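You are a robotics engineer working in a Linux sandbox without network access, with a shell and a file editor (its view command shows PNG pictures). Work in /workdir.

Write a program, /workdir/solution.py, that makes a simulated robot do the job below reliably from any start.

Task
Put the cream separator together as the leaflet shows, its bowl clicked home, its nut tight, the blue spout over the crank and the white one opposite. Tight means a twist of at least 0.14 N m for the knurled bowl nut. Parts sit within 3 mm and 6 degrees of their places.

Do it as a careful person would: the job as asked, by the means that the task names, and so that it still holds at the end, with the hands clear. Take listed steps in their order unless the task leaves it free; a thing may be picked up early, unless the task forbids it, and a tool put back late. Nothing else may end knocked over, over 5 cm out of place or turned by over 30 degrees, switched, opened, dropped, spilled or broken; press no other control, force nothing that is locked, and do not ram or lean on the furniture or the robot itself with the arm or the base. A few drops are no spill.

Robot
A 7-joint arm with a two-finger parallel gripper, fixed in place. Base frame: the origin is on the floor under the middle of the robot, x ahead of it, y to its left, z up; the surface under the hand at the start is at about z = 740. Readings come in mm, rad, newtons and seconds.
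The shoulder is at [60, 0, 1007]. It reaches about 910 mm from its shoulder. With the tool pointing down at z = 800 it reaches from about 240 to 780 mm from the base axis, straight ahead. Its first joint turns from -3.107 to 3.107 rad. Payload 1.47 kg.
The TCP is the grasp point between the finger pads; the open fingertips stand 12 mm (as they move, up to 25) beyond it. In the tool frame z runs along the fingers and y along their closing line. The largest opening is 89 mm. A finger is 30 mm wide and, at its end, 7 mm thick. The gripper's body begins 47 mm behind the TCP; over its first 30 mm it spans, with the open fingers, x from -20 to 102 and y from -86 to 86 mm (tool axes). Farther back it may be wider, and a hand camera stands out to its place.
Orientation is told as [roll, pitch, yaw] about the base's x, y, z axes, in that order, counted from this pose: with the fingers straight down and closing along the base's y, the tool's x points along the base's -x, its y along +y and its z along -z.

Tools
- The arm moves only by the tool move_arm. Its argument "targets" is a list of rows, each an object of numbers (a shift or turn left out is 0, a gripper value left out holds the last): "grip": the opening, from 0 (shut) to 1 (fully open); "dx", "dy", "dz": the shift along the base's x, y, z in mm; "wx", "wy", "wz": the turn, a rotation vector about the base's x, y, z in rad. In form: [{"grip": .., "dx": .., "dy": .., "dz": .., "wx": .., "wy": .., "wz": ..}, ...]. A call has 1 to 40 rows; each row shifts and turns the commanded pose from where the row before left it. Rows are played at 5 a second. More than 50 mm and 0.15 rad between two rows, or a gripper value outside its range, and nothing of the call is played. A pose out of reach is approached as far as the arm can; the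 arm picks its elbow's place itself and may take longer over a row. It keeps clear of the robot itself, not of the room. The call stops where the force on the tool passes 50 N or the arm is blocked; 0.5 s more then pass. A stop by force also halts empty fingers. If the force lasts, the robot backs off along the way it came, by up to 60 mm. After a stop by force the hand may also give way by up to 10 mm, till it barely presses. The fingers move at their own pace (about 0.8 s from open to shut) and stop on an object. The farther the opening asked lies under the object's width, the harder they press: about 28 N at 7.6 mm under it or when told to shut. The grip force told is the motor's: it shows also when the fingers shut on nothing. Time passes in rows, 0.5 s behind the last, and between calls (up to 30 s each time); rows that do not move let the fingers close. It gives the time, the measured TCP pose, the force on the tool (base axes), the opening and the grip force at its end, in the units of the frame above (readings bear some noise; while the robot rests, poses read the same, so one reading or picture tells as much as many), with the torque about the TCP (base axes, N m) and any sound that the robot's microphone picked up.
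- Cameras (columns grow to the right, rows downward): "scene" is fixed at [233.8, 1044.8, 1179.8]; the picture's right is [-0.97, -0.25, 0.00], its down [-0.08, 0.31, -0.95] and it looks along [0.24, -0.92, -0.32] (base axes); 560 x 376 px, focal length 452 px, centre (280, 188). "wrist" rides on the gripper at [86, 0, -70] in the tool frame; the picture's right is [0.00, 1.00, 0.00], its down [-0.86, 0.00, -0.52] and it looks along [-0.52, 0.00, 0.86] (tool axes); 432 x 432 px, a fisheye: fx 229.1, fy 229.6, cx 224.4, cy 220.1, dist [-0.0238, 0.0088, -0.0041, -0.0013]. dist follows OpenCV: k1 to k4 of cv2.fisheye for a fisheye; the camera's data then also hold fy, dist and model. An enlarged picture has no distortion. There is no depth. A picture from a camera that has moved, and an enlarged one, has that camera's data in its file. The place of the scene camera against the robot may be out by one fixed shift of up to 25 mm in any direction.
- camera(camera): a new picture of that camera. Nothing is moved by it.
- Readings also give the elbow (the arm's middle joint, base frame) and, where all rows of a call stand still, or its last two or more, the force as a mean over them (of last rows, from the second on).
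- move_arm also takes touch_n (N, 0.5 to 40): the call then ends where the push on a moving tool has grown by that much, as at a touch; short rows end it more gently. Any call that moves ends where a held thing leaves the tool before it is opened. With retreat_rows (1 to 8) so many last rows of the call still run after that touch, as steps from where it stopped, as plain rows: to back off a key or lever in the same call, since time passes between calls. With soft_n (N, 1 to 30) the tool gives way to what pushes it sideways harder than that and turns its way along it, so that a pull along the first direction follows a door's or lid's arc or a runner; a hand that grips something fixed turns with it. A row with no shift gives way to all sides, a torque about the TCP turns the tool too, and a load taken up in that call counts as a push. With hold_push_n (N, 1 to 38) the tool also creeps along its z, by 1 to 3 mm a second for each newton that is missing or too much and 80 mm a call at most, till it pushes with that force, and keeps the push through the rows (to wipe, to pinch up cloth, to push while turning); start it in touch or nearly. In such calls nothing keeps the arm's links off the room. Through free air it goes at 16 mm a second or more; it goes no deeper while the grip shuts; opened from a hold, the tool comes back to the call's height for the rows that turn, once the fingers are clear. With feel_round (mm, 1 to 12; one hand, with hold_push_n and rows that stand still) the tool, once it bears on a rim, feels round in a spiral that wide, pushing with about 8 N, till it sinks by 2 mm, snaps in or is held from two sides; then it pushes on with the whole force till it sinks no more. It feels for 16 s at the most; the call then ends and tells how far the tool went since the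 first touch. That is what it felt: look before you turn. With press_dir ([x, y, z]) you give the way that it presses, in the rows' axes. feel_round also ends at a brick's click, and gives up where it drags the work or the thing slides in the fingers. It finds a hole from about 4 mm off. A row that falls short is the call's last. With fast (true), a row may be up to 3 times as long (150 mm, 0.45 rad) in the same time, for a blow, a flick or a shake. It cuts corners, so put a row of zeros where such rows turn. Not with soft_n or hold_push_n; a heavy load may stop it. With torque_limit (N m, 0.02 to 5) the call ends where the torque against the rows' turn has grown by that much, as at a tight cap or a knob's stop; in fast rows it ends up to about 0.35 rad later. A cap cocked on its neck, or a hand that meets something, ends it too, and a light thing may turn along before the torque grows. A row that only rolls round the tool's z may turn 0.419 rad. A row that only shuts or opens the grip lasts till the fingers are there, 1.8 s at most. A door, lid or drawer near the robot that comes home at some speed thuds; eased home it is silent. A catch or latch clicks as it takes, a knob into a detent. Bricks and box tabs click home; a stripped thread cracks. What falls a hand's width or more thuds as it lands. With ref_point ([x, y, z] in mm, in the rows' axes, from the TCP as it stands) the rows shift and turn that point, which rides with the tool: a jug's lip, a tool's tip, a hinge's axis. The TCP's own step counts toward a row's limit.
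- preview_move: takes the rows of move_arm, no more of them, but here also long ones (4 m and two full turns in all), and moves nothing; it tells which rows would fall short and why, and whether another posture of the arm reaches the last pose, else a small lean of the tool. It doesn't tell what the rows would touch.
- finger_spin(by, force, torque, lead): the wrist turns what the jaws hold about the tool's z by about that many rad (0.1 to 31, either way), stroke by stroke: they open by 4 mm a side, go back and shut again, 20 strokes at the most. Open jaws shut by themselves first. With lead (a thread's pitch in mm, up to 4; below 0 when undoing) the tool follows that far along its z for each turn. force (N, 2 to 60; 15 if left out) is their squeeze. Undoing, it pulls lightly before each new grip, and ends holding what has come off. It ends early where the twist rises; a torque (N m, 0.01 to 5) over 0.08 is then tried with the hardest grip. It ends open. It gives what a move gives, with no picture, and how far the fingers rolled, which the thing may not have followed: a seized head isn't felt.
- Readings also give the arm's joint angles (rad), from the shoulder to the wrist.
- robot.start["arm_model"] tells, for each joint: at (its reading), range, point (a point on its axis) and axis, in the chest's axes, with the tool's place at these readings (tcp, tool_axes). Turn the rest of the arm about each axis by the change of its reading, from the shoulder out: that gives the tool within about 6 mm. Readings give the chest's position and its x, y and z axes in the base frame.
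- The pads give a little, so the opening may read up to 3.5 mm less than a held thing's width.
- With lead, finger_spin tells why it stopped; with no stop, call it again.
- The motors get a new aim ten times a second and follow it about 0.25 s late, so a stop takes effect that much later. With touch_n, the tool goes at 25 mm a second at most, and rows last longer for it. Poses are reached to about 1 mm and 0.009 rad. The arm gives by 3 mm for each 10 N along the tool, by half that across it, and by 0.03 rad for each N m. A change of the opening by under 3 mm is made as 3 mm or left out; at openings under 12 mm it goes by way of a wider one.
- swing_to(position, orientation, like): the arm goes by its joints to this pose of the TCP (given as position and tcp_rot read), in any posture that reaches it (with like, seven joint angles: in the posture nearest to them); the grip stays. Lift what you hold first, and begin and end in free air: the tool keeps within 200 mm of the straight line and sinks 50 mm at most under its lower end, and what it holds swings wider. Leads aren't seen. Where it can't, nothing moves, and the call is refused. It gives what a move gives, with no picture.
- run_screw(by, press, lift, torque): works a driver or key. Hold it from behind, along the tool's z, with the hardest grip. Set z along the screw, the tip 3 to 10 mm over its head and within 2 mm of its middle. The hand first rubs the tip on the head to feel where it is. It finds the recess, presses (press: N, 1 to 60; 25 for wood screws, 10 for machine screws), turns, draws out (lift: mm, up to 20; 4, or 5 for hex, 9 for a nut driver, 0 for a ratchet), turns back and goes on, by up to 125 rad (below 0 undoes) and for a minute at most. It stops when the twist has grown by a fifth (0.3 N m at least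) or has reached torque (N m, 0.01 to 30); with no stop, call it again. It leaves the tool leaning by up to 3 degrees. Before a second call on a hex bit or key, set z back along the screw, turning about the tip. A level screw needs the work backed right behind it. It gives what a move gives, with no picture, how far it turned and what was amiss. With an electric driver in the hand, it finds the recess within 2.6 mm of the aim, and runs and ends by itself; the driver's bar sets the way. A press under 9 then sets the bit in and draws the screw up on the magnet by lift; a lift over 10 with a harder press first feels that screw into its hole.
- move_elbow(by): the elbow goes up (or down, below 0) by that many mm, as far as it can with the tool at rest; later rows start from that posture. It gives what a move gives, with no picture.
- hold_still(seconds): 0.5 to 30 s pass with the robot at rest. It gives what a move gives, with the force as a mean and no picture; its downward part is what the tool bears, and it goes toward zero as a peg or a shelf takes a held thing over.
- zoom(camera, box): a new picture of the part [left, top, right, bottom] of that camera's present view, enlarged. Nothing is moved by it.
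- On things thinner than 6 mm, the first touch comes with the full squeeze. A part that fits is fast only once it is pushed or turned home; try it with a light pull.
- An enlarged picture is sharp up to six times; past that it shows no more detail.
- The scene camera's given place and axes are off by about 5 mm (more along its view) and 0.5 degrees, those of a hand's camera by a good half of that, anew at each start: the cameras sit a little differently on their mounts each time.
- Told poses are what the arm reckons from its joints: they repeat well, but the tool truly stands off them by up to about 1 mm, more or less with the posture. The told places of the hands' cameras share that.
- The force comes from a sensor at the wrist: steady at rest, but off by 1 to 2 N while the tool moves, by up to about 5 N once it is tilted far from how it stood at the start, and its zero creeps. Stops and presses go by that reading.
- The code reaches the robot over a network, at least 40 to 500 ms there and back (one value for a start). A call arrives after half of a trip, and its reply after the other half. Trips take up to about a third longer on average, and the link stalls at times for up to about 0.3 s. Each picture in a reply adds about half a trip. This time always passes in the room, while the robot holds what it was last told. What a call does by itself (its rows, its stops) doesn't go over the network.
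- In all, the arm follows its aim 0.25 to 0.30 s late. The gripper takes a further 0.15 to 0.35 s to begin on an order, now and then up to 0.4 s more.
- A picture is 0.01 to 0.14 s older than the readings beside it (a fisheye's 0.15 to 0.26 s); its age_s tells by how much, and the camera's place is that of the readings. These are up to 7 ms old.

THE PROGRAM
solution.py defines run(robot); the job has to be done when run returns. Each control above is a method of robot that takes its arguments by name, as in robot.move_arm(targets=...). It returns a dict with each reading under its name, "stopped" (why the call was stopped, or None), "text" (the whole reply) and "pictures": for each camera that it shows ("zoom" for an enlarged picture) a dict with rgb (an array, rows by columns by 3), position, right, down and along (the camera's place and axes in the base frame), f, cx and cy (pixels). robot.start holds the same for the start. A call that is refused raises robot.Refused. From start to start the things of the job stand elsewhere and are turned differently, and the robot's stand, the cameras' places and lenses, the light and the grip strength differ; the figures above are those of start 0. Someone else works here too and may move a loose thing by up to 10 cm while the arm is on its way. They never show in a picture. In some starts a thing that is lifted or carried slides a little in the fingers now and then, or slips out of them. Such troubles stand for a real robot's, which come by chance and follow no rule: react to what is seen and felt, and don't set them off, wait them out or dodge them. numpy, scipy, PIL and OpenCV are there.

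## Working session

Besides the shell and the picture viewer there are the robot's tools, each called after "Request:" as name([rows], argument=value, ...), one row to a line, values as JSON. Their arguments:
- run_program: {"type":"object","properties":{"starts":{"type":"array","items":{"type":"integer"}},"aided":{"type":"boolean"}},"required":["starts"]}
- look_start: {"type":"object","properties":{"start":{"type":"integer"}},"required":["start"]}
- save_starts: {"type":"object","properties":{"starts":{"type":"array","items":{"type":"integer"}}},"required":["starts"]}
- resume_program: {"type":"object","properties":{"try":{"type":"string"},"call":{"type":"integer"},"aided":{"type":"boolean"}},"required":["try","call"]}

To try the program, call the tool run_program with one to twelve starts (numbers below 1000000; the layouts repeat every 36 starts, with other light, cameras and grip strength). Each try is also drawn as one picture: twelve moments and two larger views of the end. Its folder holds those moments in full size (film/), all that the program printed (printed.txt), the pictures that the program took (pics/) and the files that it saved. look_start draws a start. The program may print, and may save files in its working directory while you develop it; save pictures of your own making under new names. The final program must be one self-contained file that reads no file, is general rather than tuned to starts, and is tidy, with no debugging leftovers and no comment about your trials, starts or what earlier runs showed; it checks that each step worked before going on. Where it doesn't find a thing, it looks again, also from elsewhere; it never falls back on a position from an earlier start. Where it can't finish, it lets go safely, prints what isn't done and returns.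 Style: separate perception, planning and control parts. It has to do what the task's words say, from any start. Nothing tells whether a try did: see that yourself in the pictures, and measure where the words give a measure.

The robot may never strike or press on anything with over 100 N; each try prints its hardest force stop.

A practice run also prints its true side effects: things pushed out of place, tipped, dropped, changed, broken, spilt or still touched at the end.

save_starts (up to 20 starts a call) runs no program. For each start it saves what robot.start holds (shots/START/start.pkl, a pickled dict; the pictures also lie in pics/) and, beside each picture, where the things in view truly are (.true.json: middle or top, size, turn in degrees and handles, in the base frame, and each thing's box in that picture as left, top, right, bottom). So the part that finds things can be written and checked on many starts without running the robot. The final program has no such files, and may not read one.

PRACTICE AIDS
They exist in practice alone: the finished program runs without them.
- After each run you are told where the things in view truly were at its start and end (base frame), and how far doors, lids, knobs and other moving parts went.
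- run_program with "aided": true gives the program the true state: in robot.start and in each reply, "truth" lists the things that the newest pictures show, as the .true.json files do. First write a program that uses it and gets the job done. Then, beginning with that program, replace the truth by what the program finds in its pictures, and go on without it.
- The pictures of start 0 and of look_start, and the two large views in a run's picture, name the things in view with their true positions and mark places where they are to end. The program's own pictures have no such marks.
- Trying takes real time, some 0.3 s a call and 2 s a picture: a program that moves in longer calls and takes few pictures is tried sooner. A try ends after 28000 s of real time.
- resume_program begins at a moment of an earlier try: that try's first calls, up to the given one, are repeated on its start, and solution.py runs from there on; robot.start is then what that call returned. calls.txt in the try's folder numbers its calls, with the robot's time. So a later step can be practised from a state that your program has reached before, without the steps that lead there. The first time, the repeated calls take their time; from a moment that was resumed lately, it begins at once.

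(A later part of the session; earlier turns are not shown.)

```bash
cd /workdir; cat dev/src/45_closeup.py
```

```text
# ======================================================================== perception: close looks

CLEAR_TUBE = 0.85


def by_score(thing):
    return thing.score


def is_clear(thing):
    """Whether enough of a thing's edges were found to trust its pose; the nut's knurl blurs its own."""
    return thing.score > (0.36 if thing.kind == "nut" else 0.55)


class Fitter:
    """Fits one part's shape to some pictures, within a slack of so many mm (for each axis) and rad."""

    def __init__(self, kind, pictures, shapes=STANDING):
        self.kind, self.shape, self.pictures = kind, shapes[kind], pictures

    def refined(self, pose, shift, tilt, reach=1.5):
        return Thing(self.kind, *fit(self.shape, pose, self.pictures, [*shift, tilt, tilt, 0], reach))

    def polished(self, thing, shift, tilt):
        """Rims that lie side by side can trap a fit, so it is begun anew from all round while that makes it clearer."""
        for _ in range(4):
            middle = Pose(middle_of(thing), thing.pose.R)
            sight = unit(middle.p - self.pictures[0].camera.p)
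            steps = [1.5 * axis for axis in np.eye(3)] + [1.5 * sight, 3.5 * sight]
            moves = [Pose(sign * step * np.sign(shift)) for step in steps for sign in (-1, 1)]
            moves += [middle @ Pose([0, 0, 0], R) @ middle.inverse() for R in tilts([tilt], 4 if tilt else 0)]
            other = max((self.refined(move @ thing.pose, shift, tilt) for move in moves), key=by_score)
            thing, gain = max(thing, other, key=by_score), other.score - thing.score
            if gain < 0.01:
                break
        return thing

    def best_of(self, poses, shifts, tolerance, shift, tilt):
        """Tries the poses under all the shifts and gives the clearest fit that the first, or the likeliest few, lead to."""
        tries = sorted((best_shift(self.shape, pose, shifts, self.pictures, tolerance) for pose in poses),
                       key=lambda entry: -entry[1])
        starts = poses[:1] + [pose for pose, score in tries[:4] if score > 0.1]
        best = max((self.refined(pose, shift, tilt) for pose in starts), key=by_score)
        return self.polished(best, shift, tilt) if tries[0][1] > 0.1 else best._replace(score=0.0)


def locate(thing, pictures):
    """A thing at rest, as it is seen near the pose where it is believed to be."""
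    fitter, propped = Fitter(thing.kind, pictures), thing.pose.tilt > 0.005
    found = fitter.best_of([thing.pose], square(10, 1.0), 0.7, [2, 2, 2 * propped], 0.05 * propped)
    if found.score < 0.7 and (thing.kind != "nut" or not is_clear(found)):
        plain = thing.pose.R if is_fallen(thing.pose) else turn_onto(thing.pose.axis, UP) @ thing.pose.R
        poses = [resting(fitter.shape, R @ plain, floor_under(thing), middle_of(thing))
                 for R in tilts((0, 0.1, 0.22, 0.36), 10)]
        sight = middle_of(thing) - pictures[0].camera.p
        shifts = np.vstack([square(12, 1.5) + rise * sight / sight[2] for rise in (-7, 0, 7)])
        other = fitter.best_of(poses, shifts, 1.0, [2, 2, 2], 0.06)
        found = other if other.score > found.score + 0.1 else found
    if thing.kind in MARKED and is_clear(found):
        turned, clearness = find_turn(found, pictures)
        found = turned if clearness > CLEAR_TUBE else found
    return found


def locate_tipped_ring(ring, pictures):
    """The ring once it has been pushed off its stand at one side."""
    poses = [resting(SHAPES["ring"], R, TABLE_Z, ring.pose.p) for R in tilts((0, 0.2, 0.3, 0.4), 12)]
    poses += [Pose(ring.pose.p + UP * 1.5, R) for R in tilts((0.07,), 8)] + [ring.pose]
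    return Fitter("ring", pictures).best_of(poses, square(24, 1.5), 1.0, [2, 2, 2], 0.06)


def rib_bearing(ring, picture):
    """The bearing of a rib of the ring's stand: the ribs' wood is redder than the table's."""
    angles = np.radians(np.arange(0, 360, 2.0))
    redness = picture.tints()[..., 0] - picture.tints()[..., 1]
    eye, votes = picture.camera.p - ring.pose.p, np.zeros(len(angles))
    for radius, height in ((28, 0), (29.3, 0), (35, -3), (35, -6), (35, -9)):
        spots = np.c_[radius * np.cos(angles), radius * np.sin(angles), np.full(len(angles), height)]
        sight = spots[:, None] + np.arange(1, 30, 0.5)[:, None] * unit(eye - spots)[:, None]
        seen = RING_ON_STAND.distance(sight.reshape(-1, 3)).reshape(len(spots), -1).min(1) > 0.4
        seen &= picture.shows(ring.pose.p + spots)
        values = sample(redness, picture.project(ring.pose.p + spots))
        sides = np.maximum(np.roll(values, 6), np.roll(values, -6))
        votes += np.clip(values - sides, -0.05, 0.15) * (seen & np.roll(seen, 6) & np.roll(seen, -6))
    votes = sum(np.roll(votes.reshape(4, -1).sum(0), k) for k in range(-2, 3))
    return float(angles[votes.argmax()])


def locate_held(held, picture):
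    """A part's pose in the tool's frame. It is looked for where it was, then wherever it may have slid;
    the farther that is, the clearer it has to be."""
    def worth(thing):
        return thing.score - 0.03 * min(np.linalg.norm(middle_of(thing) - middle_of(believed)), 4)

    fitter, believed = Fitter(held.kind, [picture], SHAPES), held._replace(pose=picture.tool @ held.pose)
    found = fitter.refined(believed.pose, [0.7, 0.7, 0.7], 0.012, 0.5)
    if found.score < held.score - 0.04:
        pads = Pose([0, 0, finger_reach(picture.gap) - 5])
        swings = [[0, angle, 0] for angle in (0, 0.06, -0.06, 0.13, -0.13, 0.22, -0.22, 0.35, -0.35)]
        swings += [[angle, 0, 0] for angle in (0.04, -0.04, 0.1, -0.1, 0.17, -0.17, 0.26, -0.26)]
        poses = [picture.tool @ pads.turned(turn(swing)) @ pads.inverse() @ held.pose for swing in swings]
        slides = lattice(np.arange(-12, 13), [-1.5, 0, 1.5], np.arange(-10, 17)) @ picture.tool.R.T
        found = max(found, fitter.polished(found, [2, 2, 2], 0.04),
                    fitter.best_of(poses, slides, 0.7, [2, 2, 2], 0.04), key=worth)
    return found._replace(pose=picture.tool.inverse() @ found.pose)


def locate_on_machine(kind, seat, pictures):
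    """A part on the machine's axis: on its seat, or else caught higher up or askew. A spout has to show its tube."""
    fitter = Fitter(kind, pictures)
    found = fitter.best_of([seat], lattice([-1, 0, 1], [-1, 0, 1], np.arange(-1, 2.1, 0.5)), 0.5, [1, 1, 1.5], 0.03)
    if found.score < 0.65 or not is_home(found, seat):
        poses = [seat.turned(R) for R in tilts((0, 0.1, 0.22), 8)]
        shifts = lattice(np.arange(-6, 7, 1.5), np.arange(-6, 7, 1.5), np.arange(-1, 16, 1.5))
        higher = fitter.best_of([seat], lattice([-1, 0, 1], [-1, 0, 1], np.arange(2, 70)), 0.7, [2, 2, 2], 0.05)
        for other in (higher, fitter.best_of(poses, shifts, 1.0, [2, 2, 2], 0.06)):
            found = other if other.score > found.score + 0.08 else found
    if kind in MARKED and is_clear(found):
        found, clearness = find_turn(found, pictures)
        found = found._replace(score=found.score * (clearness > CLEAR_TUBE))
    return found


def is_home(thing, seat):
    """Whether a part sits well within the 3 mm and 6 degrees that the job allows."""
    offset = seat.inverse() @ thing.pose
    turned = abs(bearing(offset.R[:, 0])) if thing.kind in MARKED else 0.0
    play = 1.4 if thing.kind == "disc" else 2.0
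    return abs(offset.p[2]) < play and apart(middle_of(thing), seat.p) < 2.4 and offset.tilt < 0.06 and turned < 0.045


def lies_between(thing, low, high):
    """Whether a part is home on a seat that may be anywhere between these two."""
    return is_home(thing, Pose([*low.p[:2], np.clip(thing.pose.p[2], low.p[2], high.p[2])], low.R))


class Scene:
    """What is known of the table: the machine, the parts on it, those that lie about, and what is in the way."""

    def __init__(self, body, pictures):
        self.body, self.machine, self.ground = body, body.pose, Ground(pictures)
        self.loose, self.mounted, self.mistakes, self.pegs, self.stand = [], [], [], [], None
        self.update(pictures)
        self.ground.fence_off(self.loose + [body])

    def update(self, pictures, astray=False):
        """Drops the parts that new pictures leave in doubt, and looks in them for all that are missing."""
        self.loose = [thing for thing in self.loose if not is_in_doubt(thing, pictures)]
        self.loose += survey(pictures, self.ground, self.missing(), self.loose + [self.body], self.mistakes, astray)
        self.note_holders()

    def is_waiting(self, thing):
        """Whether a part sits level on its peg, in its socket or on its stand."""
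        height = thing.pose.p[2] - TABLE_Z - REST_HEIGHT.get(thing.kind, math.inf)
        astray = thing.kind == "ring" and self.ground.over_rack(thing.pose.p[None])[0]
        return abs(height) < 3.5 and thing.pose.tilt < 0.15 and not astray

    def note_holders(self):
        """Places the rack and the ring's stand by the parts that wait on them."""
        waiting = [thing for thing in self.loose if self.is_waiting(thing)]
        pegs = [thing for thing in waiting if thing.kind != "ring"]
        if len(pegs) >= max(7, len(self.pegs)):
            self.pegs, self.ground.rack = [Pose([*thing.pose.p[:2], TABLE_Z]) for thing in pegs], rack_under(pegs)
        for thing in waiting:
            if thing.kind == "ring":
                self.stand = Pose([*thing.pose.p[:2], TABLE_Z])

    def missing(self):
        return Counter(ORDER) - Counter(thing.kind for thing in self.loose + self.mounted)

    def is_sure_of(self, kind):
        return not self.missing()[kind] and all(thing.score > FAIR_SCORE for thing in self.loose if thing.kind == kind)

    def next_of(self, kind):
        """The loose part of this kind that lies nearest to the machine, or None."""
        return min((thing for thing in self.loose if thing.kind == kind),
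                   key=lambda thing: apart(thing.pose.p, self.machine.p), default=None)

    def forget(self, thing):
        self.loose = [other for other in self.loose if other is not thing]

    def seat(self, kind):
        """Where the next part of this kind belongs."""
        height = SEATS[kind].home + DISC_PITCH * sum(thing.kind == kind for thing in self.mounted)
        return self.machine @ Pose(UP * height, turn(UP * SEATS[kind].turn))

    def top(self):
        """The height of the highest thing on the table, which is the machine with what is on it."""
        return max(thing.pose.p[2] + SHAPES[thing.kind].height for thing in self.loose + self.mounted + [self.body])

    def obstacles(self, but=None):
        """All that the hand keeps clear of, but for a thing that it is after and the peg that this sits on."""
        things = [thing for thing in self.loose + self.mounted + [self.body] if thing is not but]
        return ([(OUTLINES.get(thing.kind, SHAPES[thing.kind]), thing.pose) for thing in things]
                + [(PEG, peg) for peg in self.pegs if not but or apart(peg.p, but.pose.p) > 12]
                + [holder for holder in (self.ground.rack, self.stand and (STAND, self.stand)) if holder]
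                + [(self.ground, Pose([0, 0, 0]))])
```

```bash
cd /workdir; cat dev/src/50_planning.py dev/src/60_control.py
```

```text
# ======================================================================== planning

class ArmModel:
    """The arm's joints, to tell what it reaches and in which posture (with the elbow up)."""

    MOVED = [0, 1, 3, 4, 5, 6]

    def __init__(self, start):
        model, chest = start["arm_model"], np.array(start["chest position"])
        self.zero, self.limits = np.array(model["at"]), np.array(model["range"])
        self.points, self.axes = np.array(model["point"]) + chest, unit(np.array(model["axis"]))
        self.tool = Pose(np.array(model["tcp"]) + chest, np.array(model["tool_axes"]).T)
        self.shoulder = self.points[1]

    def outward(self, place):
        """The bearing of a place from the shoulder."""
        return bearing(place - self.shoulder)

    def forward(self, joints):
        """The tool's pose at these joint angles, and each joint's point and axis."""
        moved, points, axes = Pose([0, 0, 0]), [], []
        for point, axis, rotation in zip(self.points, self.axes, turn(self.axes * (joints - self.zero)[:, None])):
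            points.append(moved.apply(point))
            axes.append(moved.R @ axis)
            moved = moved @ Pose(point - rotation @ point, rotation)
        return moved @ self.tool, np.array(points), np.array(axes)

    def solve(self, pose):
        """The joint angles that give this pose with room to spare, or None."""
        outward = self.outward(pose.p)
        joints = np.array([outward, 0.3, 0, 1.6, 0, 1.3, wrap(outward - bearing(pose.R[:, 0]))])
        for _ in range(30):
            tool, points, axes = self.forward(joints)
            error = np.r_[pose.p - tool.p, 300 * turn_vector(pose.R @ tool.R.T)]
            if np.linalg.norm(error) < 0.5:
                inside = np.all(joints > self.limits[:, 0] + 0.1) and np.all(joints < self.limits[:, 1] - 0.1)
                return joints if inside and joints[3] > 0.6 else None
            jacobian = np.c_[np.cross(axes, tool.p - points), 300 * axes].T[:, self.MOVED]
            step = np.linalg.solve(jacobian.T @ jacobian + 100 * np.eye(6), jacobian.T @ error)
            joints[self.MOVED] += step * min(1, 0.5 / np.abs(step).max())
        return None

    def reaches(self, *poses):
        return all(self.solve(pose) is not None for pose in poses)


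def hand_points(gap):
    """Points over the hand at this opening, in the tool's frame."""
    tip, half = finger_reach(gap), gap / 2
    finger = np.vstack([lattice([-15, -5, 5, 15], [0, 7], [0, -14, -28, -41]), lattice([-7, 7], [14], [-12, -26, -41]),
                        lattice([-14, 0, 14], [20], [-48]), lattice([-7, 7], [32], [-58]),
                        lattice([-7, 7], [46], [-68, -85])]) + [0, half, tip]
    return np.vstack([finger, finger * [1, -1, 1],
                      lattice(np.linspace(-25, 25, 5), np.linspace(-52, 52, 9), [-46]),
                      lattice([-32, 0, 32], [-52, -26, 0, 26, 52], [-75, -110, -155]),
                      lattice([-60, -45], [-18, 0, 18], [-75, -118]),
                      lattice([75, 92, 108], [-16, 0, 16], [-62, -100]), lattice([55], [0], [-105]),
                      lattice([-45, 0, 45], [-45, 0, 45], [-200, -280])])


def clearance(points, obstacles):
    return min((float(solid.distance(pose.inverse().apply(points)).min()) for solid, pose in obstacles), default=math.inf)


# How each part is taken: the height of the fingertips over its foot, its width there, how much wider the
# fingers come down, and for a part that is pinched by its wall that wall's radius and the fingers' slope.
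Grip = namedtuple("Grip", "tips width spare wall slope", defaults=(0.0, 0.0))
GRIPS = {
    "base": Grip(20, 17.8, 22),
    "ring": Grip(-3.5, 8.5, 9, 28.2, 0.45),
    "carrier": Grip(18, 24.6, 16),
    "disc": Grip(-4, 54, 12),
    "top disc": Grip(13.5, 31, 14),
    "hood": Grip(12, 67.8, 16),
    "nut": Grip(3.5, 31.4, 14),
    "white spout": Grip(38.5, 6, 7, 54.5),
    "blue spout": Grip(21, 6, 7, 54.5),
    "chamber": Grip(28, 6, 9, 40.5),
    "float": Grip(11, 13, 16),
    "tank": Grip(58, 6, 11, 73, 0.14),
    "plug": Grip(84, 21.6, 18),
}
RING_SPAN = Grip(-3, 70, 14)
RING_PUSH = Grip(0.9, 76, 0)

# The same for a thin part that lies flat, and for the waist of one that has fallen over.
FLAT_GRIPS = {"disc": Grip(0, 54, 6), "ring": Grip(0, 8.5, 9, 30.5)}
WAISTS = {"base": Grip(45, 17.8, 22), "carrier": Grip(28, 24.6, 16), "disc": Grip(0.7, 54, 12),
          "top disc": Grip(0.7, 54, 12), "hood": Grip(16, 67.8, 16), "nut": Grip(8.5, 31.4, 14),
          "float": Grip(4, 70, 14), "plug": Grip(94, 21.6, 18)}
TIPS = (0, 0.15, 0.3, 0.45, 0.6, 0.75, -0.15, -0.3)
HOVER = 55.0


class Grasp(namedtuple("Grasp", "grip heading tip side")):
    """A way to take a thing: with the camera toward the heading, the fingers tipped that way by an angle,
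    and (for a wall) the thing's middle to one side of them."""

    @property
    def opening(self):
        return self.grip.width + self.grip.spare

    @property
    def cost(self):
        return 12 * abs(self.tip) + 3 * (self.tip != 0)

    def pose(self, thing):
        """The tool's pose. Tipped fingers bear on a thing near their lower corners, but on a wall in their middle."""
        grip, out = self.grip, level(self.heading + self.side * math.pi / 2)
        R = lean(bearing(-out), grip.slope) @ lean(self.heading, self.tip) @ tool_axes(self.heading)
        aside = 0 if grip.wall else 6
        contact = grip.wall * out + UP * (grip.tips + (15 - aside) * math.sin(abs(self.tip)) * (grip.tips > 0))
        end = contact + aside * np.sign(self.tip) * R[:, 0]
        return Pose(thing.pose.p, turn_onto(UP, thing.pose.axis)) @ Pose(end - R[:, 2] * finger_reach(grip.width), R)

    def hover(self, thing, room=HOVER):
        """Where the tool waits with so much room under the fingers."""
        pose, shape = self.pose(thing), SHAPES[thing.kind]
        over = shape.radius + 10 if is_fallen(thing.pose) else shape.height - self.grip.tips
        return pose.shifted(way_out(pose, thing.pose) * (over + room))

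    def sweep(self, thing):
        """Points over the open hand on its last way down."""
        pose = self.pose(thing)
        points = pose.apply(hand_points(self.opening))
        return np.vstack([points + way_out(pose, thing.pose) * rise for rise in (0, 25, 55)])


class FlatGrasp(Grasp):
    """Upright fingers whose tips stand on what the thing lies on."""

    cost = 15.0

    def pose(self, thing):
        return super().pose(thing._replace(pose=Pose([*thing.pose.p[:2], floor_under(thing)])))

    def sweep(self, thing):
        return np.maximum(super().sweep(thing), [-math.inf, -math.inf, floor_under(thing) + 6])


class FallenGrasp(Grasp):
    """Fingers that close level on a fallen thing's waist. The farther they are tipped, the farther they can right it."""

    @property
    def cost(self):
        return -20 * self.tip

    def pose(self, thing):
        R = lean(self.heading, self.tip) @ tool_axes(self.heading)
        waist = thing.pose.apply([0, 0, self.grip.tips])
        return Pose(waist + R @ [9 * np.sign(self.tip), 0, 5 - finger_reach(self.grip.width)], R)


def way_out(tool, part):
    """The direction in which open fingers come off a part: up its axis, as far as their pads allow."""
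    closing, up = tool.R[:, 1], UP if is_fallen(part) else part.axis
    return unit(up - (up @ closing) * closing)


def grasps_round(grip, outward, tips=TIPS, style=Grasp):
    return [style(grip, heading, tip, side) for heading in outward + np.linspace(-2.75, 2.75, 23)
            for tip in tips for side in ((1, -1) if grip.wall else (0,))]


def grasps_for(model, thing):
    """The grasps that come into question for a thing as it lies."""
    kind, tilt, outward = thing.kind, thing.pose.tilt, model.outward(thing.pose.p)
    if is_fallen(thing.pose):
        tips = [tip for tip in (0, 0.3, 0.6, 0.75, 0.9, 1.0, 1.08) if tip < tilt - 0.55]
        if tilt > 2.95:
            return grasps_round(WAISTS[kind], outward, tips, FallenGrasp)
        foot = bearing(-thing.pose.axis)
        return [FallenGrasp(WAISTS[kind], foot, tip, 0) for tip in tips] + [FallenGrasp(WAISTS[kind], foot + math.pi, 0, 0)]
    if kind == "ring":
        high = bearing(-thing.pose.axis)
        grasps = [Grasp(GRIPS[kind], high - side * math.pi / 2, 0, side) for side in (-1, 1) if tilt > 0.15]
    else:
        grasps = grasps_round(GRIPS[kind], outward)
    if kind in FLAT_GRIPS and floor_under(thing) < TABLE_Z + RACK_HEIGHT + 3:
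        grasps += grasps_round(FLAT_GRIPS[kind], outward, [0], FlatGrasp)
    return grasps


def plan_grasp(model, thing, grasps, obstacles, usable=lambda grasp, held: True):
    """The grasp with most room for the hand and least cost, among those that the arm reaches and that
    usable (given the part in the tool's frame) accepts; or None."""
    outward = model.outward(thing.pose.p)
    near = [(solid, pose) for solid, pose in obstacles if solid.distance(pose.inverse().apply([thing.pose.p]))[0] < 260]
    near += [(shape, thing.pose @ at) for shape, at in model_of(thing.kind).attachments]
    options = []
    for grasp in grasps:
        points = grasp.sweep(thing)
        room = min(clearance(points, near), 40)
        worth = min(room, 8) + 0.25 * min(room, 30) - grasp.cost - abs(wrap(grasp.heading - outward))
        if points[:, 2].min() > TABLE_Z and room > -1:
            options.append((worth, grasp))
    for _, grasp in sorted(options, key=lambda entry: -entry[0]):
        pose = grasp.pose(thing)
        if model.reaches(pose, grasp.hover(thing)) and usable(grasp, thing._replace(pose=pose.inverse() @ thing.pose)):
            return grasp
    return None


HEADINGS = (0, 0.8, -0.8, 1.6, -1.6, 2.4, -2.4)


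def mounted_pose(model, held, seat):
    """The pose of a held part on its seat, turned as suits the arm unless it has a tube (which the camera has to see);
    None where the arm cannot bring it there."""
    if held.kind in MARKED:
        poses = [seat] if held.pose.R[0, 0] > 0.3 else []
    else:
        turns = [tool_axes(model.outward(seat.p) + heading) @ held.pose.R for heading in HEADINGS]
        poses = [Pose(seat.p, turn_onto(R[:, 2], UP) @ R) for R in turns if R[2, 2] > 0.5]
    for pose in poses:
        tool = pose @ held.pose.inverse()
        if model.reaches(tool, tool.shifted(UP * 130)):
            return pose
    return None


def plan_set_down(model, held, gap, spot):
    """The pose in which a held part is set down on a spot: as nearly upright (the plug: lying) as the hand can."""
    shape, wanted, options = SHAPES[held.kind], FALLEN_TILTS["plug"][0] * (held.kind == "plug"), []
    bulk = hand_points(gap)[hand_points(gap)[:, 2] < finger_reach(gap) - 30]
    for heading in model.outward(spot) + np.array(HEADINGS):
        turns = [lean(heading, tip) @ tool_axes(heading) @ held.pose.R for tip in np.arange(-1.0, 1.01, 0.04)]
        turns += [turn_onto(R[:, 2], UP) @ R for R in turns if R[2, 2] > 0.85][:1]
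        options += [resting(shape, R, TABLE_Z, spot) for R in turns]
    for pose in sorted(options, key=lambda pose: round(abs(pose.tilt - wanted), 2)):
        tool = pose @ held.pose.inverse()
        if tool.apply(bulk)[:, 2].min() > TABLE_Z + 4 and model.reaches(tool, tool.shifted(UP * 80)):
            return pose
    return None


def plan_climb(model, pose, load, height, radius, obstacles):
    """How the tool gets its load (points in its frame) over a height and within a radius of the shoulder:
    straight up as far as it reaches, then inward. Gives the room on that way and its two poses."""
    rise = max(0.0, height - pose.apply(load)[:, 2].min())
    ups = (pose.shifted(UP * rise * share) for share in np.linspace(1, 0, 9))
    knee = next((up for up in ups if model.reaches(up)), pose)
    outward, inward = model.outward(pose.p), max(0.0, apart(pose.p, model.shoulder) - radius)
    best = (-math.inf, knee, None)
    for aside in (0, 60, -60, 120, -120):
        top = pose.shifted(UP * rise - inward * level(outward) + aside * level(outward + math.pi / 2))
        if model.reaches(top):
            way = [knee.apply(load) + share * (top.p - knee.p) for share in np.linspace(0.2, 1, 7)]
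            best = max(best, (clearance(np.vstack(way), obstacles), knee, top), key=lambda entry: min(entry[0], 15))
        if best[0] > 15:
            break
    return best


def plan_route(model, start, goal, load, height, obstacles):
    """Four poses: two that lead up from the start, and two that lead down to the goal. Between the middle ones
    the arm swings with its load over the given height."""
    best = (-math.inf, None)
    for radius in (620, 540, 460, 400):
        up, down = (plan_climb(model, pose, load, height, radius, obstacles) for pose in (start, goal))
        if up[2] and down[2]:
            first, last = model.solve(up[2]), model.solve(down[2])
            path = [model.forward(first + share * (last - first))[0] for share in np.linspace(0, 1, 25)]
            room = min(clearance(np.vstack([pose.apply(load) for pose in path]), obstacles), up[0], down[0])
            best = max(best, (room, [up[1], up[2], down[2], down[1]]), key=lambda entry: entry[0])
            if room > 15:
                break
    return best[1]


# Views over the table, as (bearing from the shoulder, distance, height, outward lean).
OVERVIEW = ([(a, 430, 1070, 0.3) for a in (0.95, 0.48, 0, -0.45, -0.9)]
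            + [(-0.78, 590, 1060, 0.62)] + [(a, 630, 1060, 0.54) for a in (-0.5, -0.17, 0.17, 0.55, 0.95)])
SECOND_OVERVIEW = ([(a, 560, 1040, 0.45) for a in (0.95, 0.7, 0.38, 0.05, -0.3, -0.65)]
                   + [(a, 410, 1030, 0.15) for a in (-0.95, -0.65, -0.25, 0.2, 0.65, 1.05)])


def views_of(model, place):
    """Two views of the table round a place."""
    outward, distance = model.outward(place), apart(place, model.shoulder)
    tip = float(np.interp(distance, [380, 520, 750], [0.05, 0.3, 0.54]))
    return [(outward + side, float(np.clip(distance - 100, 410, 630)), 1060, tip) for side in (-0.1, 0.1)]


def view_pose(model, view, least_height=0.0):
    angle, distance, height, tip = view
    place = model.shoulder * [1, 1, 0] + distance * level(angle) + max(height, least_height) * UP
    return Pose(place, lean(angle, tip) @ tool_axes(angle))


def plan_free_spot(model, ground, radius, obstacles, toward):
    """A place on the bare table, in easy reach, with much room for a part and the hand."""
    places = ground.places[::3, ::3].reshape(-1, 3)
    wood = ground.at(ground.STEP * cv2.distanceTransform(ground.bare, cv2.DIST_L2, 5), places)
    reach = np.linalg.norm((places - model.shoulder)[:, :2], axis=1)
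    places = places[(wood > radius + 15) & (reach < 660) & (places[:, 0] > 410) & (np.abs(places[:, 1]) < 520)]
    room = np.min([solid.distance(pose.inverse().apply(places + UP * rise))
                   for solid, pose in obstacles for rise in (10, 90)], axis=0)
    worth = np.minimum(room - radius, 70) - 0.03 * np.linalg.norm(places - toward, axis=1)
    return places[worth.argmax()] if len(places) else None


# ======================================================================== control: the arm and its camera

class Trouble(Exception):
    """A step that cannot be done."""


class Lost(Exception):
    """A part is not at the place where it was believed to be, or has left the fingers there."""

    def __init__(self, place):
        super().__init__("a part has gone astray")
        self.place = place


class Arm:
    """Moves the tool and keeps track of where it is told to be (aim) and where it is (pose)."""

    OPENING = 88.8

    def __init__(self, robot):
        self.robot, self.model = robot, ArmModel(robot.start)
        self.read(robot.start)
        self.aim = self.pose

    def read(self, reply):
        self.pose = Pose(reply["position"], Rotation.from_euler("xyz", reply["tcp_rot"]).as_matrix() @ TOOL_DOWN)
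        self.gap, self.force = reply["finger_gap"], np.array(reply["ft_force"], float)
        self.reply, self.settled = reply, False
        return reply

    def swing(self, goal):
        """Goes to a pose through free air: by the joints, or else straight."""
        joints = self.model.solve(goal)
        if joints is None:
            raise Trouble("a pose is out of reach")
        angles = Rotation.from_matrix(goal.R @ TOOL_DOWN).as_euler("xyz")
        try:
            self.read(self.robot.swing_to(position=goal.p.tolist(), orientation=angles.tolist(), like=joints.tolist()))
            self.aim = goal
        except self.robot.Refused:
            self.move(goal)
        if np.linalg.norm(self.pose.p - goal.p) > 8:
            self.aim = self.pose
            if not self.is_empty():
                raise Trouble("the arm was stopped on its way")

    def move(self, goal, step=40.0, gap=None, rest=0, **options):
        """Goes straight to a pose, in rows of this length; tells whether it got there without a stop."""
        shift, rotation = goal.p - self.aim.p, turn_vector(goal.R @ self.aim.R.T)
        count = int(np.clip(math.ceil(max(np.linalg.norm(shift) / step, np.linalg.norm(rotation) / 0.12)), 1, 40 - rest))
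        row = dict(zip(("dx", "dy", "dz", "wx", "wy", "wz"), (np.r_[shift, rotation] / count).tolist()))
        if gap is not None:
            row["grip"] = float(np.clip(gap / self.OPENING, 0, 1))
        reply = self.read(self.robot.move_arm(targets=[row] * count + [{"dz": 0.0}] * rest, **options))
        if not reply["stopped"]:
            self.aim = goal
        elif "row's line" in reply["stopped"]:
            share = np.clip((self.pose.p - self.aim.p) @ shift / max(shift @ shift, 1e-9), 0, 1)
            self.aim = Pose(self.aim.p + share * shift, turn(share * rotation) @ self.aim.R)
        else:
            self.aim = self.pose
        return not reply["stopped"]

    def shift(self, by, **options):
        return self.move(self.aim.shifted(by), **options)

    def set_gap(self, gap):
        self.move(self.aim, gap=gap, rest=1)

    def is_empty(self):
        """Whether the fingers have shut on nothing, or what they held has just left them."""
        return self.gap < 1.5 or "left the tool" in (self.reply.get("stopped") or "")

    def spin(self, by, torque):
        """Screws the nut on (or off, below 0); tells whether the twist rose to the torque."""
        reply = self.read(self.robot.finger_spin(by=by, force=15, torque=torque, lead=math.copysign(THREAD_PITCH, by)))
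        self.aim = self.pose
        return "torque asked for" in (reply["stopped"] or "")


class Eye:
    """Takes enlarged pictures with the wrist camera."""

    def __init__(self, robot, arm):
        self.robot, self.arm, self.rig = robot, arm, Rig()
        self.lens = robot.start["pictures"]["wrist"]
        self.size = np.array(np.shape(self.lens["rgb"])[1::-1])

    def zoom(self, middle, half):
        if not self.arm.settled:
            time.sleep(0.3)
            self.arm.settled = True
        middle = np.clip(middle, half, self.size - half)
        box = [int(round(v)) for v in (*(middle - half), *(middle + half))]
        data = self.robot.zoom(camera="wrist", box=box)["pictures"]["zoom"]
        return Picture(data, self.rig, self.arm.pose, self.arm.gap)

    def look_ahead(self):
        """A wide picture of what lies before the fingers."""
        return self.zoom(np.array([self.lens["cx"], self.lens["cy"] - 25]), np.array([110, 110]))

    def look_at(self, points, margin):
        """A picture that shows these points and so many mm round them, as far as they lie before the camera."""
        lens, local = self.lens, (self.arm.pose @ MOUNT).inverse().apply(points)
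        angle = np.arctan2(np.linalg.norm(local[:, :2], axis=1), local[:, 2])[:, None]
        bent = angle * (1 + sum(k * angle ** (2 * n + 2) for n, k in enumerate(lens["dist"])))
        spots = bent * unit(local[:, :2]) * [lens["f"], lens["fy"]]
        border = lens["f"] * margin / np.linalg.norm(local.mean(0))
        low, high = np.maximum(spots.min(0) - border, [-160, -160]), np.minimum(spots.max(0) + border, [160, 75])
        return self.zoom([lens["cx"], lens["cy"]] + (low + high) / 2, np.maximum((high - low) / 2, 36))
```

```bash
cd /workdir; cat dev/src/70_handling.py
```

```text
# ======================================================================== control: handling one part

NUDGES = [np.zeros(3)] * 2 + [1.1 * level(k * 2.4) for k in range(6)]


class Handler:
    """Finds, takes, carries and sets down single parts. What it holds is kept in the tool's frame."""

    def __init__(self, arm, eye, scene):
        self.arm, self.eye, self.scene, self.model = arm, eye, scene, arm.model
        self.held = self.grasp = None

    # ---- going about

    def check_hold(self):
        if self.held and self.arm.is_empty():
            self.held = None
            raise Lost(self.arm.pose.p)

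    def move(self, goal, **options):
        arrived = self.arm.move(goal, **options)
        self.check_hold()
        return arrived

    def shift(self, by, **options):
        return self.move(self.arm.aim.shifted(by), **options)

    def load(self, gap):
        """Points over the hand and what it holds."""
        points = hand_points(gap)
        return np.vstack([points, self.held.pose.apply(model_of(self.held.kind).skin())]) if self.held else points

    def travel(self, goal, gap=None):
        """Goes up, swings over and comes down to a pose."""
        arm, load = self.arm, self.load(max(self.arm.gap, gap or 0))
        route = plan_route(self.model, arm.aim, goal, load, self.scene.top() + 35, self.scene.obstacles())
        if route is None:
            raise Trouble("the arm finds no way to a place")
        for k, pose in enumerate(route + [goal]):
            if k == 2:
                arm.swing(pose)
                self.check_hold()
                if gap is not None and abs(gap - arm.gap) > 1.5:
                    arm.set_gap(gap)
            elif np.linalg.norm(pose.p - arm.aim.p) > 0.5 and not self.move(pose):
                raise Trouble("the arm was stopped on its way")

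    # ---- looking

    def picture_of(self, thing, margin):
        return self.eye.look_at(thing.pose.apply(model_of(thing.kind).skin()), margin)

    def look_for(self, kind, place=None):
        """Looks for the parts that are missing: from over a place first, then over the whole table, twice."""
        scene, pictures = self.scene, []
        for views in ([] if place is None else [views_of(self.model, place)]) + [SECOND_OVERVIEW, OVERVIEW]:
            for view in views:
                self.travel(view_pose(self.model, view, scene.top() + 75), Arm.OPENING)
                pictures.append(self.eye.look_ahead())
            scene.update(pictures)
            if scene.is_sure_of(kind):
                break
        if not scene.next_of(kind):
            raise Trouble(f"the {kind} is not to be seen")

    def find(self, kind):
        if not self.scene.next_of(kind):
            self.look_for(kind)
        return self.scene.next_of(kind)

    def see(self, thing):
        """Looks at a loose part from where the hand is and notes where it lies."""
        picture = self.picture_of(thing, 14)
        seen = locate(thing, [picture])
        self.scene.forget(thing)
        if not is_clear(seen):
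            self.scene.mistakes.append(thing)
            raise Lost(thing.pose.p)
        self.scene.loose.append(seen)
        return seen, picture

    def see_on_machine(self, kind, seat):
        """Looks for a part on the machine from where the hand is and, unless it is home, from two more sides."""
        pictures = [self.picture_of(Thing(kind, seat), 15)]
        seen = locate_on_machine(kind, seat, pictures)
        if not (is_clear(seen) and is_home(seen, seat)):
            height = max(self.scene.top(), seat.p[2] + SHAPES[kind].height) + 75
            outward = self.model.outward(seat.p)
            facing = wrap(bearing(seat.R[:, 0]) - outward) * (kind in MARKED)
            for heading in outward + np.clip([facing - 1, facing + 1], -2.7, 2.7):
                self.travel(Pose([*seat.p[:2], height], tool_axes(heading)), Arm.OPENING)
                pictures.append(self.eye.look_at(seat.apply(SHAPES[kind].skin()), 25 + 45 * (kind in MARKED)))
            seen = locate_on_machine(kind, seat, pictures[1:])
        return seen if is_clear(seen) and seen.pose.p[2] > seat.p[2] - 2 else None

    def see_held(self):
        """Notes how the part lies in the fingers; gives its pose in the base frame."""
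        picture = self.picture_of(self.held._replace(pose=self.arm.pose @ self.held.pose), 12)
        seen = locate_held(self.held, picture)
        if not is_clear(seen):
            raise Lost(self.put_aside())
        self.held = seen
        return picture.tool @ seen.pose

    # ---- taking

    def go_over(self, thing, grasps, obstacles, usable=lambda held: True):
        """Chooses a grasp and goes over the thing with it."""
        self.grasp = plan_grasp(self.model, thing, grasps, obstacles, usable)
        if self.grasp is None:
            raise Trouble(f"the hand cannot get at the {thing.kind}")
        self.travel(self.grasp.hover(thing), self.grasp.opening)

    def hover_over(self, thing, grasps, usable=lambda held: True):
        """Goes over a loose part; gives it as seen from there, and the picture."""
        self.go_over(thing, grasps, self.scene.obstacles(but=thing), usable)
        return self.see(thing)

    def reach_round(self, thing):
        """Comes down by touch till the open fingers stand round the thing; gives it as seen from there."""
        goal, hover = self.grasp.pose(thing), self.grasp.hover(thing)
        self.move(self.grasp.hover(thing, 12))
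        self.move(goal, step=5, touch_n=4)
        try:
            seen, _ = self.see(thing)
            if np.linalg.norm(self.arm.pose.p - goal.p) > 2.5 or apart(middle_of(seen), middle_of(thing)) > 2:
                raise Lost(thing.pose.p)
        except Lost:
            self.move(hover)
            raise
        return seen

    def shut_on(self, thing):
        self.arm.set_gap(0)
        self.scene.forget(thing)
        if abs(self.arm.gap - self.grasp.grip.width) > 4:
            self.arm.set_gap(self.grasp.opening)
            self.move(self.grasp.hover(thing))
            raise Lost(thing.pose.p)
        self.held = Thing(thing.kind, self.arm.pose.inverse() @ thing.pose)

    def pick_up(self, thing, grasps):
        """Takes a part in a way that lets it be mounted, and lifts it."""
        seat = self.scene.seat(thing.kind)
        thing, _ = self.hover_over(thing, grasps, lambda held: can_mount(self.model, held, seat))
        self.shut_on(self.reach_round(thing))
        if not self.shift(UP * 25, step=5, touch_n=15):
            raise Trouble(f"the {thing.kind} is stuck")
        on_machine = apart(thing.pose.p, seat.p) < 60
        self.shift(UP * max(35, on_machine * (self.scene.top() - 10 - thing.pose.p[2])))
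        self.see_held()

    # ---- setting down

    def foot(self):
        return (self.arm.pose @ self.held.pose).p[2]

    def sink_to(self, height, step, touch=3):
        """Lowers the part till its foot is at a height or it touches."""
        return self.shift(UP * (height - (self.arm.aim @ self.held.pose).p[2]), step=step, touch_n=touch)

    def line_up(self, target, tolerance):
        """Brings the part to a pose by sight."""
        for _ in range(3):
            pose = self.see_held()
            R = target.R if self.held.kind in MARKED else turn_onto(pose.axis, target.axis) @ pose.R
            if apart(pose.p, target.p) < tolerance and np.linalg.norm(turn_vector(R @ pose.R.T)) < 0.03 * tolerance:
                break
            self.move(Pose(target.p, R) @ pose.inverse() @ self.arm.aim)

    def bring_over(self, target, height):
        """Carries the part over the machine and down to where its foot is at this height over its target."""
        def at(z):
            return Pose([*target.p[:2], z], target.R)

        clear = max(self.scene.top() + 15, height)
        self.travel(at(clear) @ self.held.pose.inverse())
        if clear > height + 10:
            self.line_up(at(clear), 1.2)
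        if clear > height:
            self.sink_to(height, 5)
        self.line_up(at(height), 0.45)

    def lower_onto(self, seat):
        """Lowers the part onto its seat. Where it catches on the way, it is lifted and tried a little aside."""
        ready = TABLE_Z + SEATS[self.held.kind].entry + 7
        target = mounted_pose(self.model, self.held, seat)
        self.bring_over(target, ready)
        for nudge in NUDGES[1:] + [None]:
            under = self.foot() - self.arm.pose.apply(hand_points(self.arm.gap))[:, 2].min()
            stop = seat.p[2] + max(-2.5, under - 0.5)
            if self.sink_to(stop + 12, 4) if ready > stop + 20 else True:
                self.sink_to(stop, 2)
            if self.foot() < max(stop, seat.p[2]) + 2.5:
                return
            self.shift(UP * (ready - self.foot()), step=10)
            if nudge is not None:
                self.line_up(Pose([*(target.p + nudge)[:2], ready], target.R), 0.45)
        raise Trouble(f"the {self.held.kind} does not go onto its seat")

    def release(self):
        """Eases off any push on the part, opens the fingers a little and draws them off it."""
        if self.arm.force[2] > 1.2:
            self.shift(UP * min(0.5 * self.arm.force[2] + 0.5, 3), step=2)
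        grip, part = self.grasp.grip, self.arm.pose @ self.held.pose
        rise = SHAPES[self.held.kind].height - grip.tips + 50
        self.held = None
        self.arm.set_gap(grip.width + 0.7 * grip.spare)
        self.shift(way_out(self.arm.pose, part) * rise)

    def put_aside(self):
        """Sets the held part down on a free spot of the table, and gives that spot."""
        kind, scene = self.held.kind, self.scene
        self.shift(UP * max(5.0, min(scene.top() + 15 - self.foot(), 120)), step=5, touch_n=12)
        spot = plan_free_spot(self.model, scene.ground, SHAPES[kind].radius + 10, scene.obstacles(), scene.machine.p)
        target = upright_in_hand(self.model, self.held, spot)
        self.travel(target.shifted(UP * 25) @ self.held.pose.inverse())
        self.sink_to(TABLE_Z - 3, 3)
        self.release()
        return spot
```

```bash
cd /workdir; cat dev/src/80_job.py
```

```text
# ======================================================================== control: the job

ATTEMPTS = 7
NUT_TORQUE = 0.25


class Job:
    def __init__(self, robot):
        self.arm = Arm(robot)
        self.model, self.eye = self.arm.model, Eye(robot, self.arm)
        self.scene = self.hand = None

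    def do(self):
        self.get_ready()
        for kind in ORDER:
            self.mount(kind)

    # ---- getting to know the table

    def look_over(self, views):
        pictures = []
        for view in views:
            self.arm.swing(view_pose(self.model, view))
            pictures.append(self.eye.look_ahead())
            learn_wood(pictures[-1])
        return pictures

    def calibrate_on(self, body):
        """Looks at the machine from all round; that tells how the camera sits and where the spindle is."""
        top, pictures = body.pose.apply([0, 0, 130]), []
        rim = body.pose.apply(SHAPES["body"].skin())
        for k, angle in enumerate(np.linspace(-2.6, 2.6, 6)):
            self.arm.swing(Pose(top + UP * (120, 70)[k % 2], tool_axes(self.model.outward(top) + angle)))
            pictures.append(self.eye.look_at(rim[rim[:, 2] > TABLE_Z + 110], 12))
        self.arm.shift(UP * 110)
        pose, share = calibrate(self.eye.rig, SHAPES["body"], body.pose, pictures)
        return Thing("body", pose, share)

    def get_ready(self):
        """Finds the machine, calibrates the camera on it, then finds the parts."""
        pictures = []
        for views in (OVERVIEW, SECOND_OVERVIEW):
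            pictures += self.look_over(views)
            found = survey(pictures, Ground(pictures), Counter(["body"]))
            body = self.calibrate_on(found[0]) if found else None
            if body and is_clear(body):
                break
        else:
            raise Trouble("the separator's body is not to be seen")
        for picture in pictures:
            picture.place()
        self.scene = Scene(with_turn(body, pictures), pictures)
        if self.scene.missing():
            self.scene = Scene(self.scene.body, pictures + self.look_over(SECOND_OVERVIEW))
        self.hand = Handler(self.arm, self.eye, self.scene)

    # ---- mounting a part

    def mount(self, kind):
        """Puts the next part of a kind in its place, beginning anew as often as it goes astray."""
        fasten = {"base": self.click_base, "nut": self.tighten_nut}.get(kind)
        seat = self.scene.seat(kind)
        rest = seat.shifted(UP * SEATS[kind].proud)
        for _ in range(ATTEMPTS):
            try:
                thing = self.hand.find(kind)
                if not lies_between(thing, seat, rest):
                    self.set_on(thing, rest)
                    thing = self.note_on_machine(kind, rest)
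                if fasten and lies_between(thing, seat, rest):
                    fastened = fasten(thing)
                    thing = self.note_on_machine(kind, seat)
                    if not fastened:
                        continue
                if is_home(thing, seat):
                    self.scene.forget(thing)
                    self.scene.mounted.append(thing)
                    return
            except Lost as lost:
                self.recover(kind, rest, lost)
        raise Trouble(f"the {kind} could not be put in its place")

    def note_on_machine(self, kind, seat):
        thing = self.hand.see_on_machine(kind, seat)
        if thing is None:
            raise Lost(seat.p)
        self.scene.loose.append(thing)
        return thing

    def recover(self, kind, seat, lost):
        """Finds a part again; one that fell near the machine may have come to rest on it."""
        if apart(lost.place, seat.p) < 130:
            self.hand.shift(UP * 50)
            thing = self.hand.see_on_machine(kind, seat)
            if thing:
                self.scene.loose.append(thing)
                return
        self.hand.look_for(kind, lost.place)

    def set_on(self, thing, seat):
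        hand = self.hand
        if thing.kind != "ring":
            hand.pick_up(thing, grasps_round(GRIPS[thing.kind], self.model.outward(thing.pose.p)))
            hand.lower_onto(seat)
            hand.release()
        elif apart(thing.pose.p, seat.p) < 25:
            self.nudge_ring(thing, seat)
        else:
            self.pick_up_ring(thing)
            self.lay_ring(seat)

    # ---- the ring

    def tip_ring(self, ring):
        """The stand leaves no room for a finger inside the ring. So the ring is raised at one side, between two
        ribs, and pushed across till it leans on the stand. Gives the ring as it lies then."""
        hand = self.hand
        ring, picture = hand.hover_over(ring, grasps_round(RING_SPAN, self.model.outward(ring.pose.p), [0]))
        between = rib_bearing(ring, picture) + math.pi / 4
        ring, _ = hand.hover_over(ring, [Grasp(RING_SPAN, between + k * math.pi / 2, 0, 0) for k in range(4)])
        ring = hand.reach_round(ring)
        self.arm.set_gap(RING_SPAN.width - 4)
        across = self.arm.aim.R[:, 1]
        hinge = Pose(ring.pose.p - 26 * across)
        self.arm.move(hinge.turned(turn(np.cross(across, UP) * 0.14)) @ hinge.inverse() @ self.arm.aim)
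        self.arm.shift(-15.5 * across, step=4)
        self.arm.set_gap(80)
        self.arm.shift(UP * 40)
        seen = locate_tipped_ring(ring, [hand.picture_of(ring, 30)])
        self.scene.forget(ring)
        if not is_clear(seen):
            raise Lost(ring.pose.p)
        self.scene.loose.append(seen)
        return seen

    def pick_up_ring(self, ring):
        """Pinches the ring by its wall, where that stands highest."""
        for _ in range(3):
            if ring.pose.tilt < 0.15:
                ring = self.tip_ring(ring)
        high = bearing(-ring.pose.axis)
        self.hand.pick_up(ring, [Grasp(GRIPS["ring"], high - side * math.pi / 2, 0, side) for side in (-1, 1)])

    def lay_ring(self, seat):
        """Hooks the ring's far side over the bowl's shoulder first, then draws the near side across."""
        hand = self.hand
        flat = upright_in_hand(self.model, hand.held, seat.p)
        far = unit((flat.p - (flat @ hand.held.pose.inverse()).p) * [1, 1, 0])
        hand.bring_over(flat.turned(turn(np.cross(UP, far) * 0.09)).shifted(1.5 * far), seat.p[2] + 14)
        hand.sink_to(seat.p[2] + 4.2, 2, touch=2)
        hand.shift(-1.8 * far, touch_n=2)
        hand.release()

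    def nudge_ring(self, ring, seat):
        """A ring that has caught on the bowl's shoulder is pushed in with a finger's corner where it sticks out."""
        hand, offset = self.hand, (ring.pose.p - seat.p) * [1, 1, 0]
        out = unit(offset + 10 * ring.pose.axis * [1, 1, 0])
        edge = ring.pose.p[2] - SHAPES["ring"].radius * (ring.pose.axis @ out)
        flat = Thing("ring", Pose([*ring.pose.p[:2], max(edge, seat.p[2])]))
        pushes = [Grasp(RING_PUSH, bearing(out) + side * math.pi / 2, tip, 0) for side in (-1, 1) for tip in (0.6, 0.75)]
        self.scene.forget(ring)
        hand.go_over(flat, pushes, self.scene.obstacles())
        hand.move(hand.grasp.hover(flat, 12))
        hand.move(hand.grasp.pose(flat), step=3, touch_n=2)
        hand.shift(-(offset @ out + 3.8) * out, step=2, touch_n=2)
        hand.shift(UP * 10 + 2 * out)
        hand.shift(UP * 50)

    # ---- the two parts that are made fast

    def reach_round_upright(self, thing):
        """Brings the upright fingers round a part that sits on the spindle's axis."""
        hand, centred = self.hand, thing._replace(pose=Pose([*self.scene.machine.p[:2], thing.pose.p[2]]))
        hand.grasp = Grasp(GRIPS[thing.kind], self.model.outward(centred.pose.p), 0, 0)
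        hand.travel(hand.grasp.hover(centred), hand.grasp.opening)
        self.scene.forget(thing)
        hand.move(hand.grasp.hover(centred, 12))
        if not hand.move(hand.grasp.pose(centred), step=5, touch_n=4):
            hand.move(hand.grasp.hover(centred))
            raise Lost(centred.pose.p)
        return centred

    def click_base(self, base):
        """Pushes the bowl's base down its spindle; tells whether it then holds against a light pull."""
        hand, outward = self.hand, level(self.model.outward(base.pose.p))
        hand.shut_on(self.reach_round_upright(base))
        for force in (33, 40):
            if hand.shift(-40 * UP - 4 * outward, step=2, touch_n=force):
                hand.move(self.arm.pose)
            fast = not hand.shift(UP * 10, step=1, touch_n=6)
            if fast:
                break
            hand.shift(-UP * 14, step=2, touch_n=4)
        hand.release()
        return fast

    def tighten_nut(self, nut):
        """Runs the nut down its thread; tells whether its twist rose to the torque that makes it tight."""
        self.reach_round_upright(nut)
        tight = any(self.arm.spin(25, NUT_TORQUE) for _ in range(4))
        self.arm.shift(UP * 60)
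        return tight

    # ---- ending

    def stand_clear(self):
        """Sets down what is held and takes the hand away from the work."""
        if self.hand.held:
            self.hand.put_aside()
        self.hand.travel(view_pose(self.model, (0.0, 400, 1150, 0.0), self.scene.top() + 110))

    def left_undone(self):
        return ORDER[len(self.scene.mounted) if self.scene else 0:]


def run(robot):
    job = Job(robot)
    try:
        job.do()
    except (Trouble, Lost, robot.Refused) as trouble:
        print(f"Stopped: {trouble}. Not in place: {', '.join(job.left_undone())}.")
    else:
        print("The separator is put together.")
    if job.hand:
        try:
            job.stand_clear()
        except (Trouble, Lost, robot.Refused) as trouble:
            print(f"The hand could not be taken clear: {trouble}.")
```

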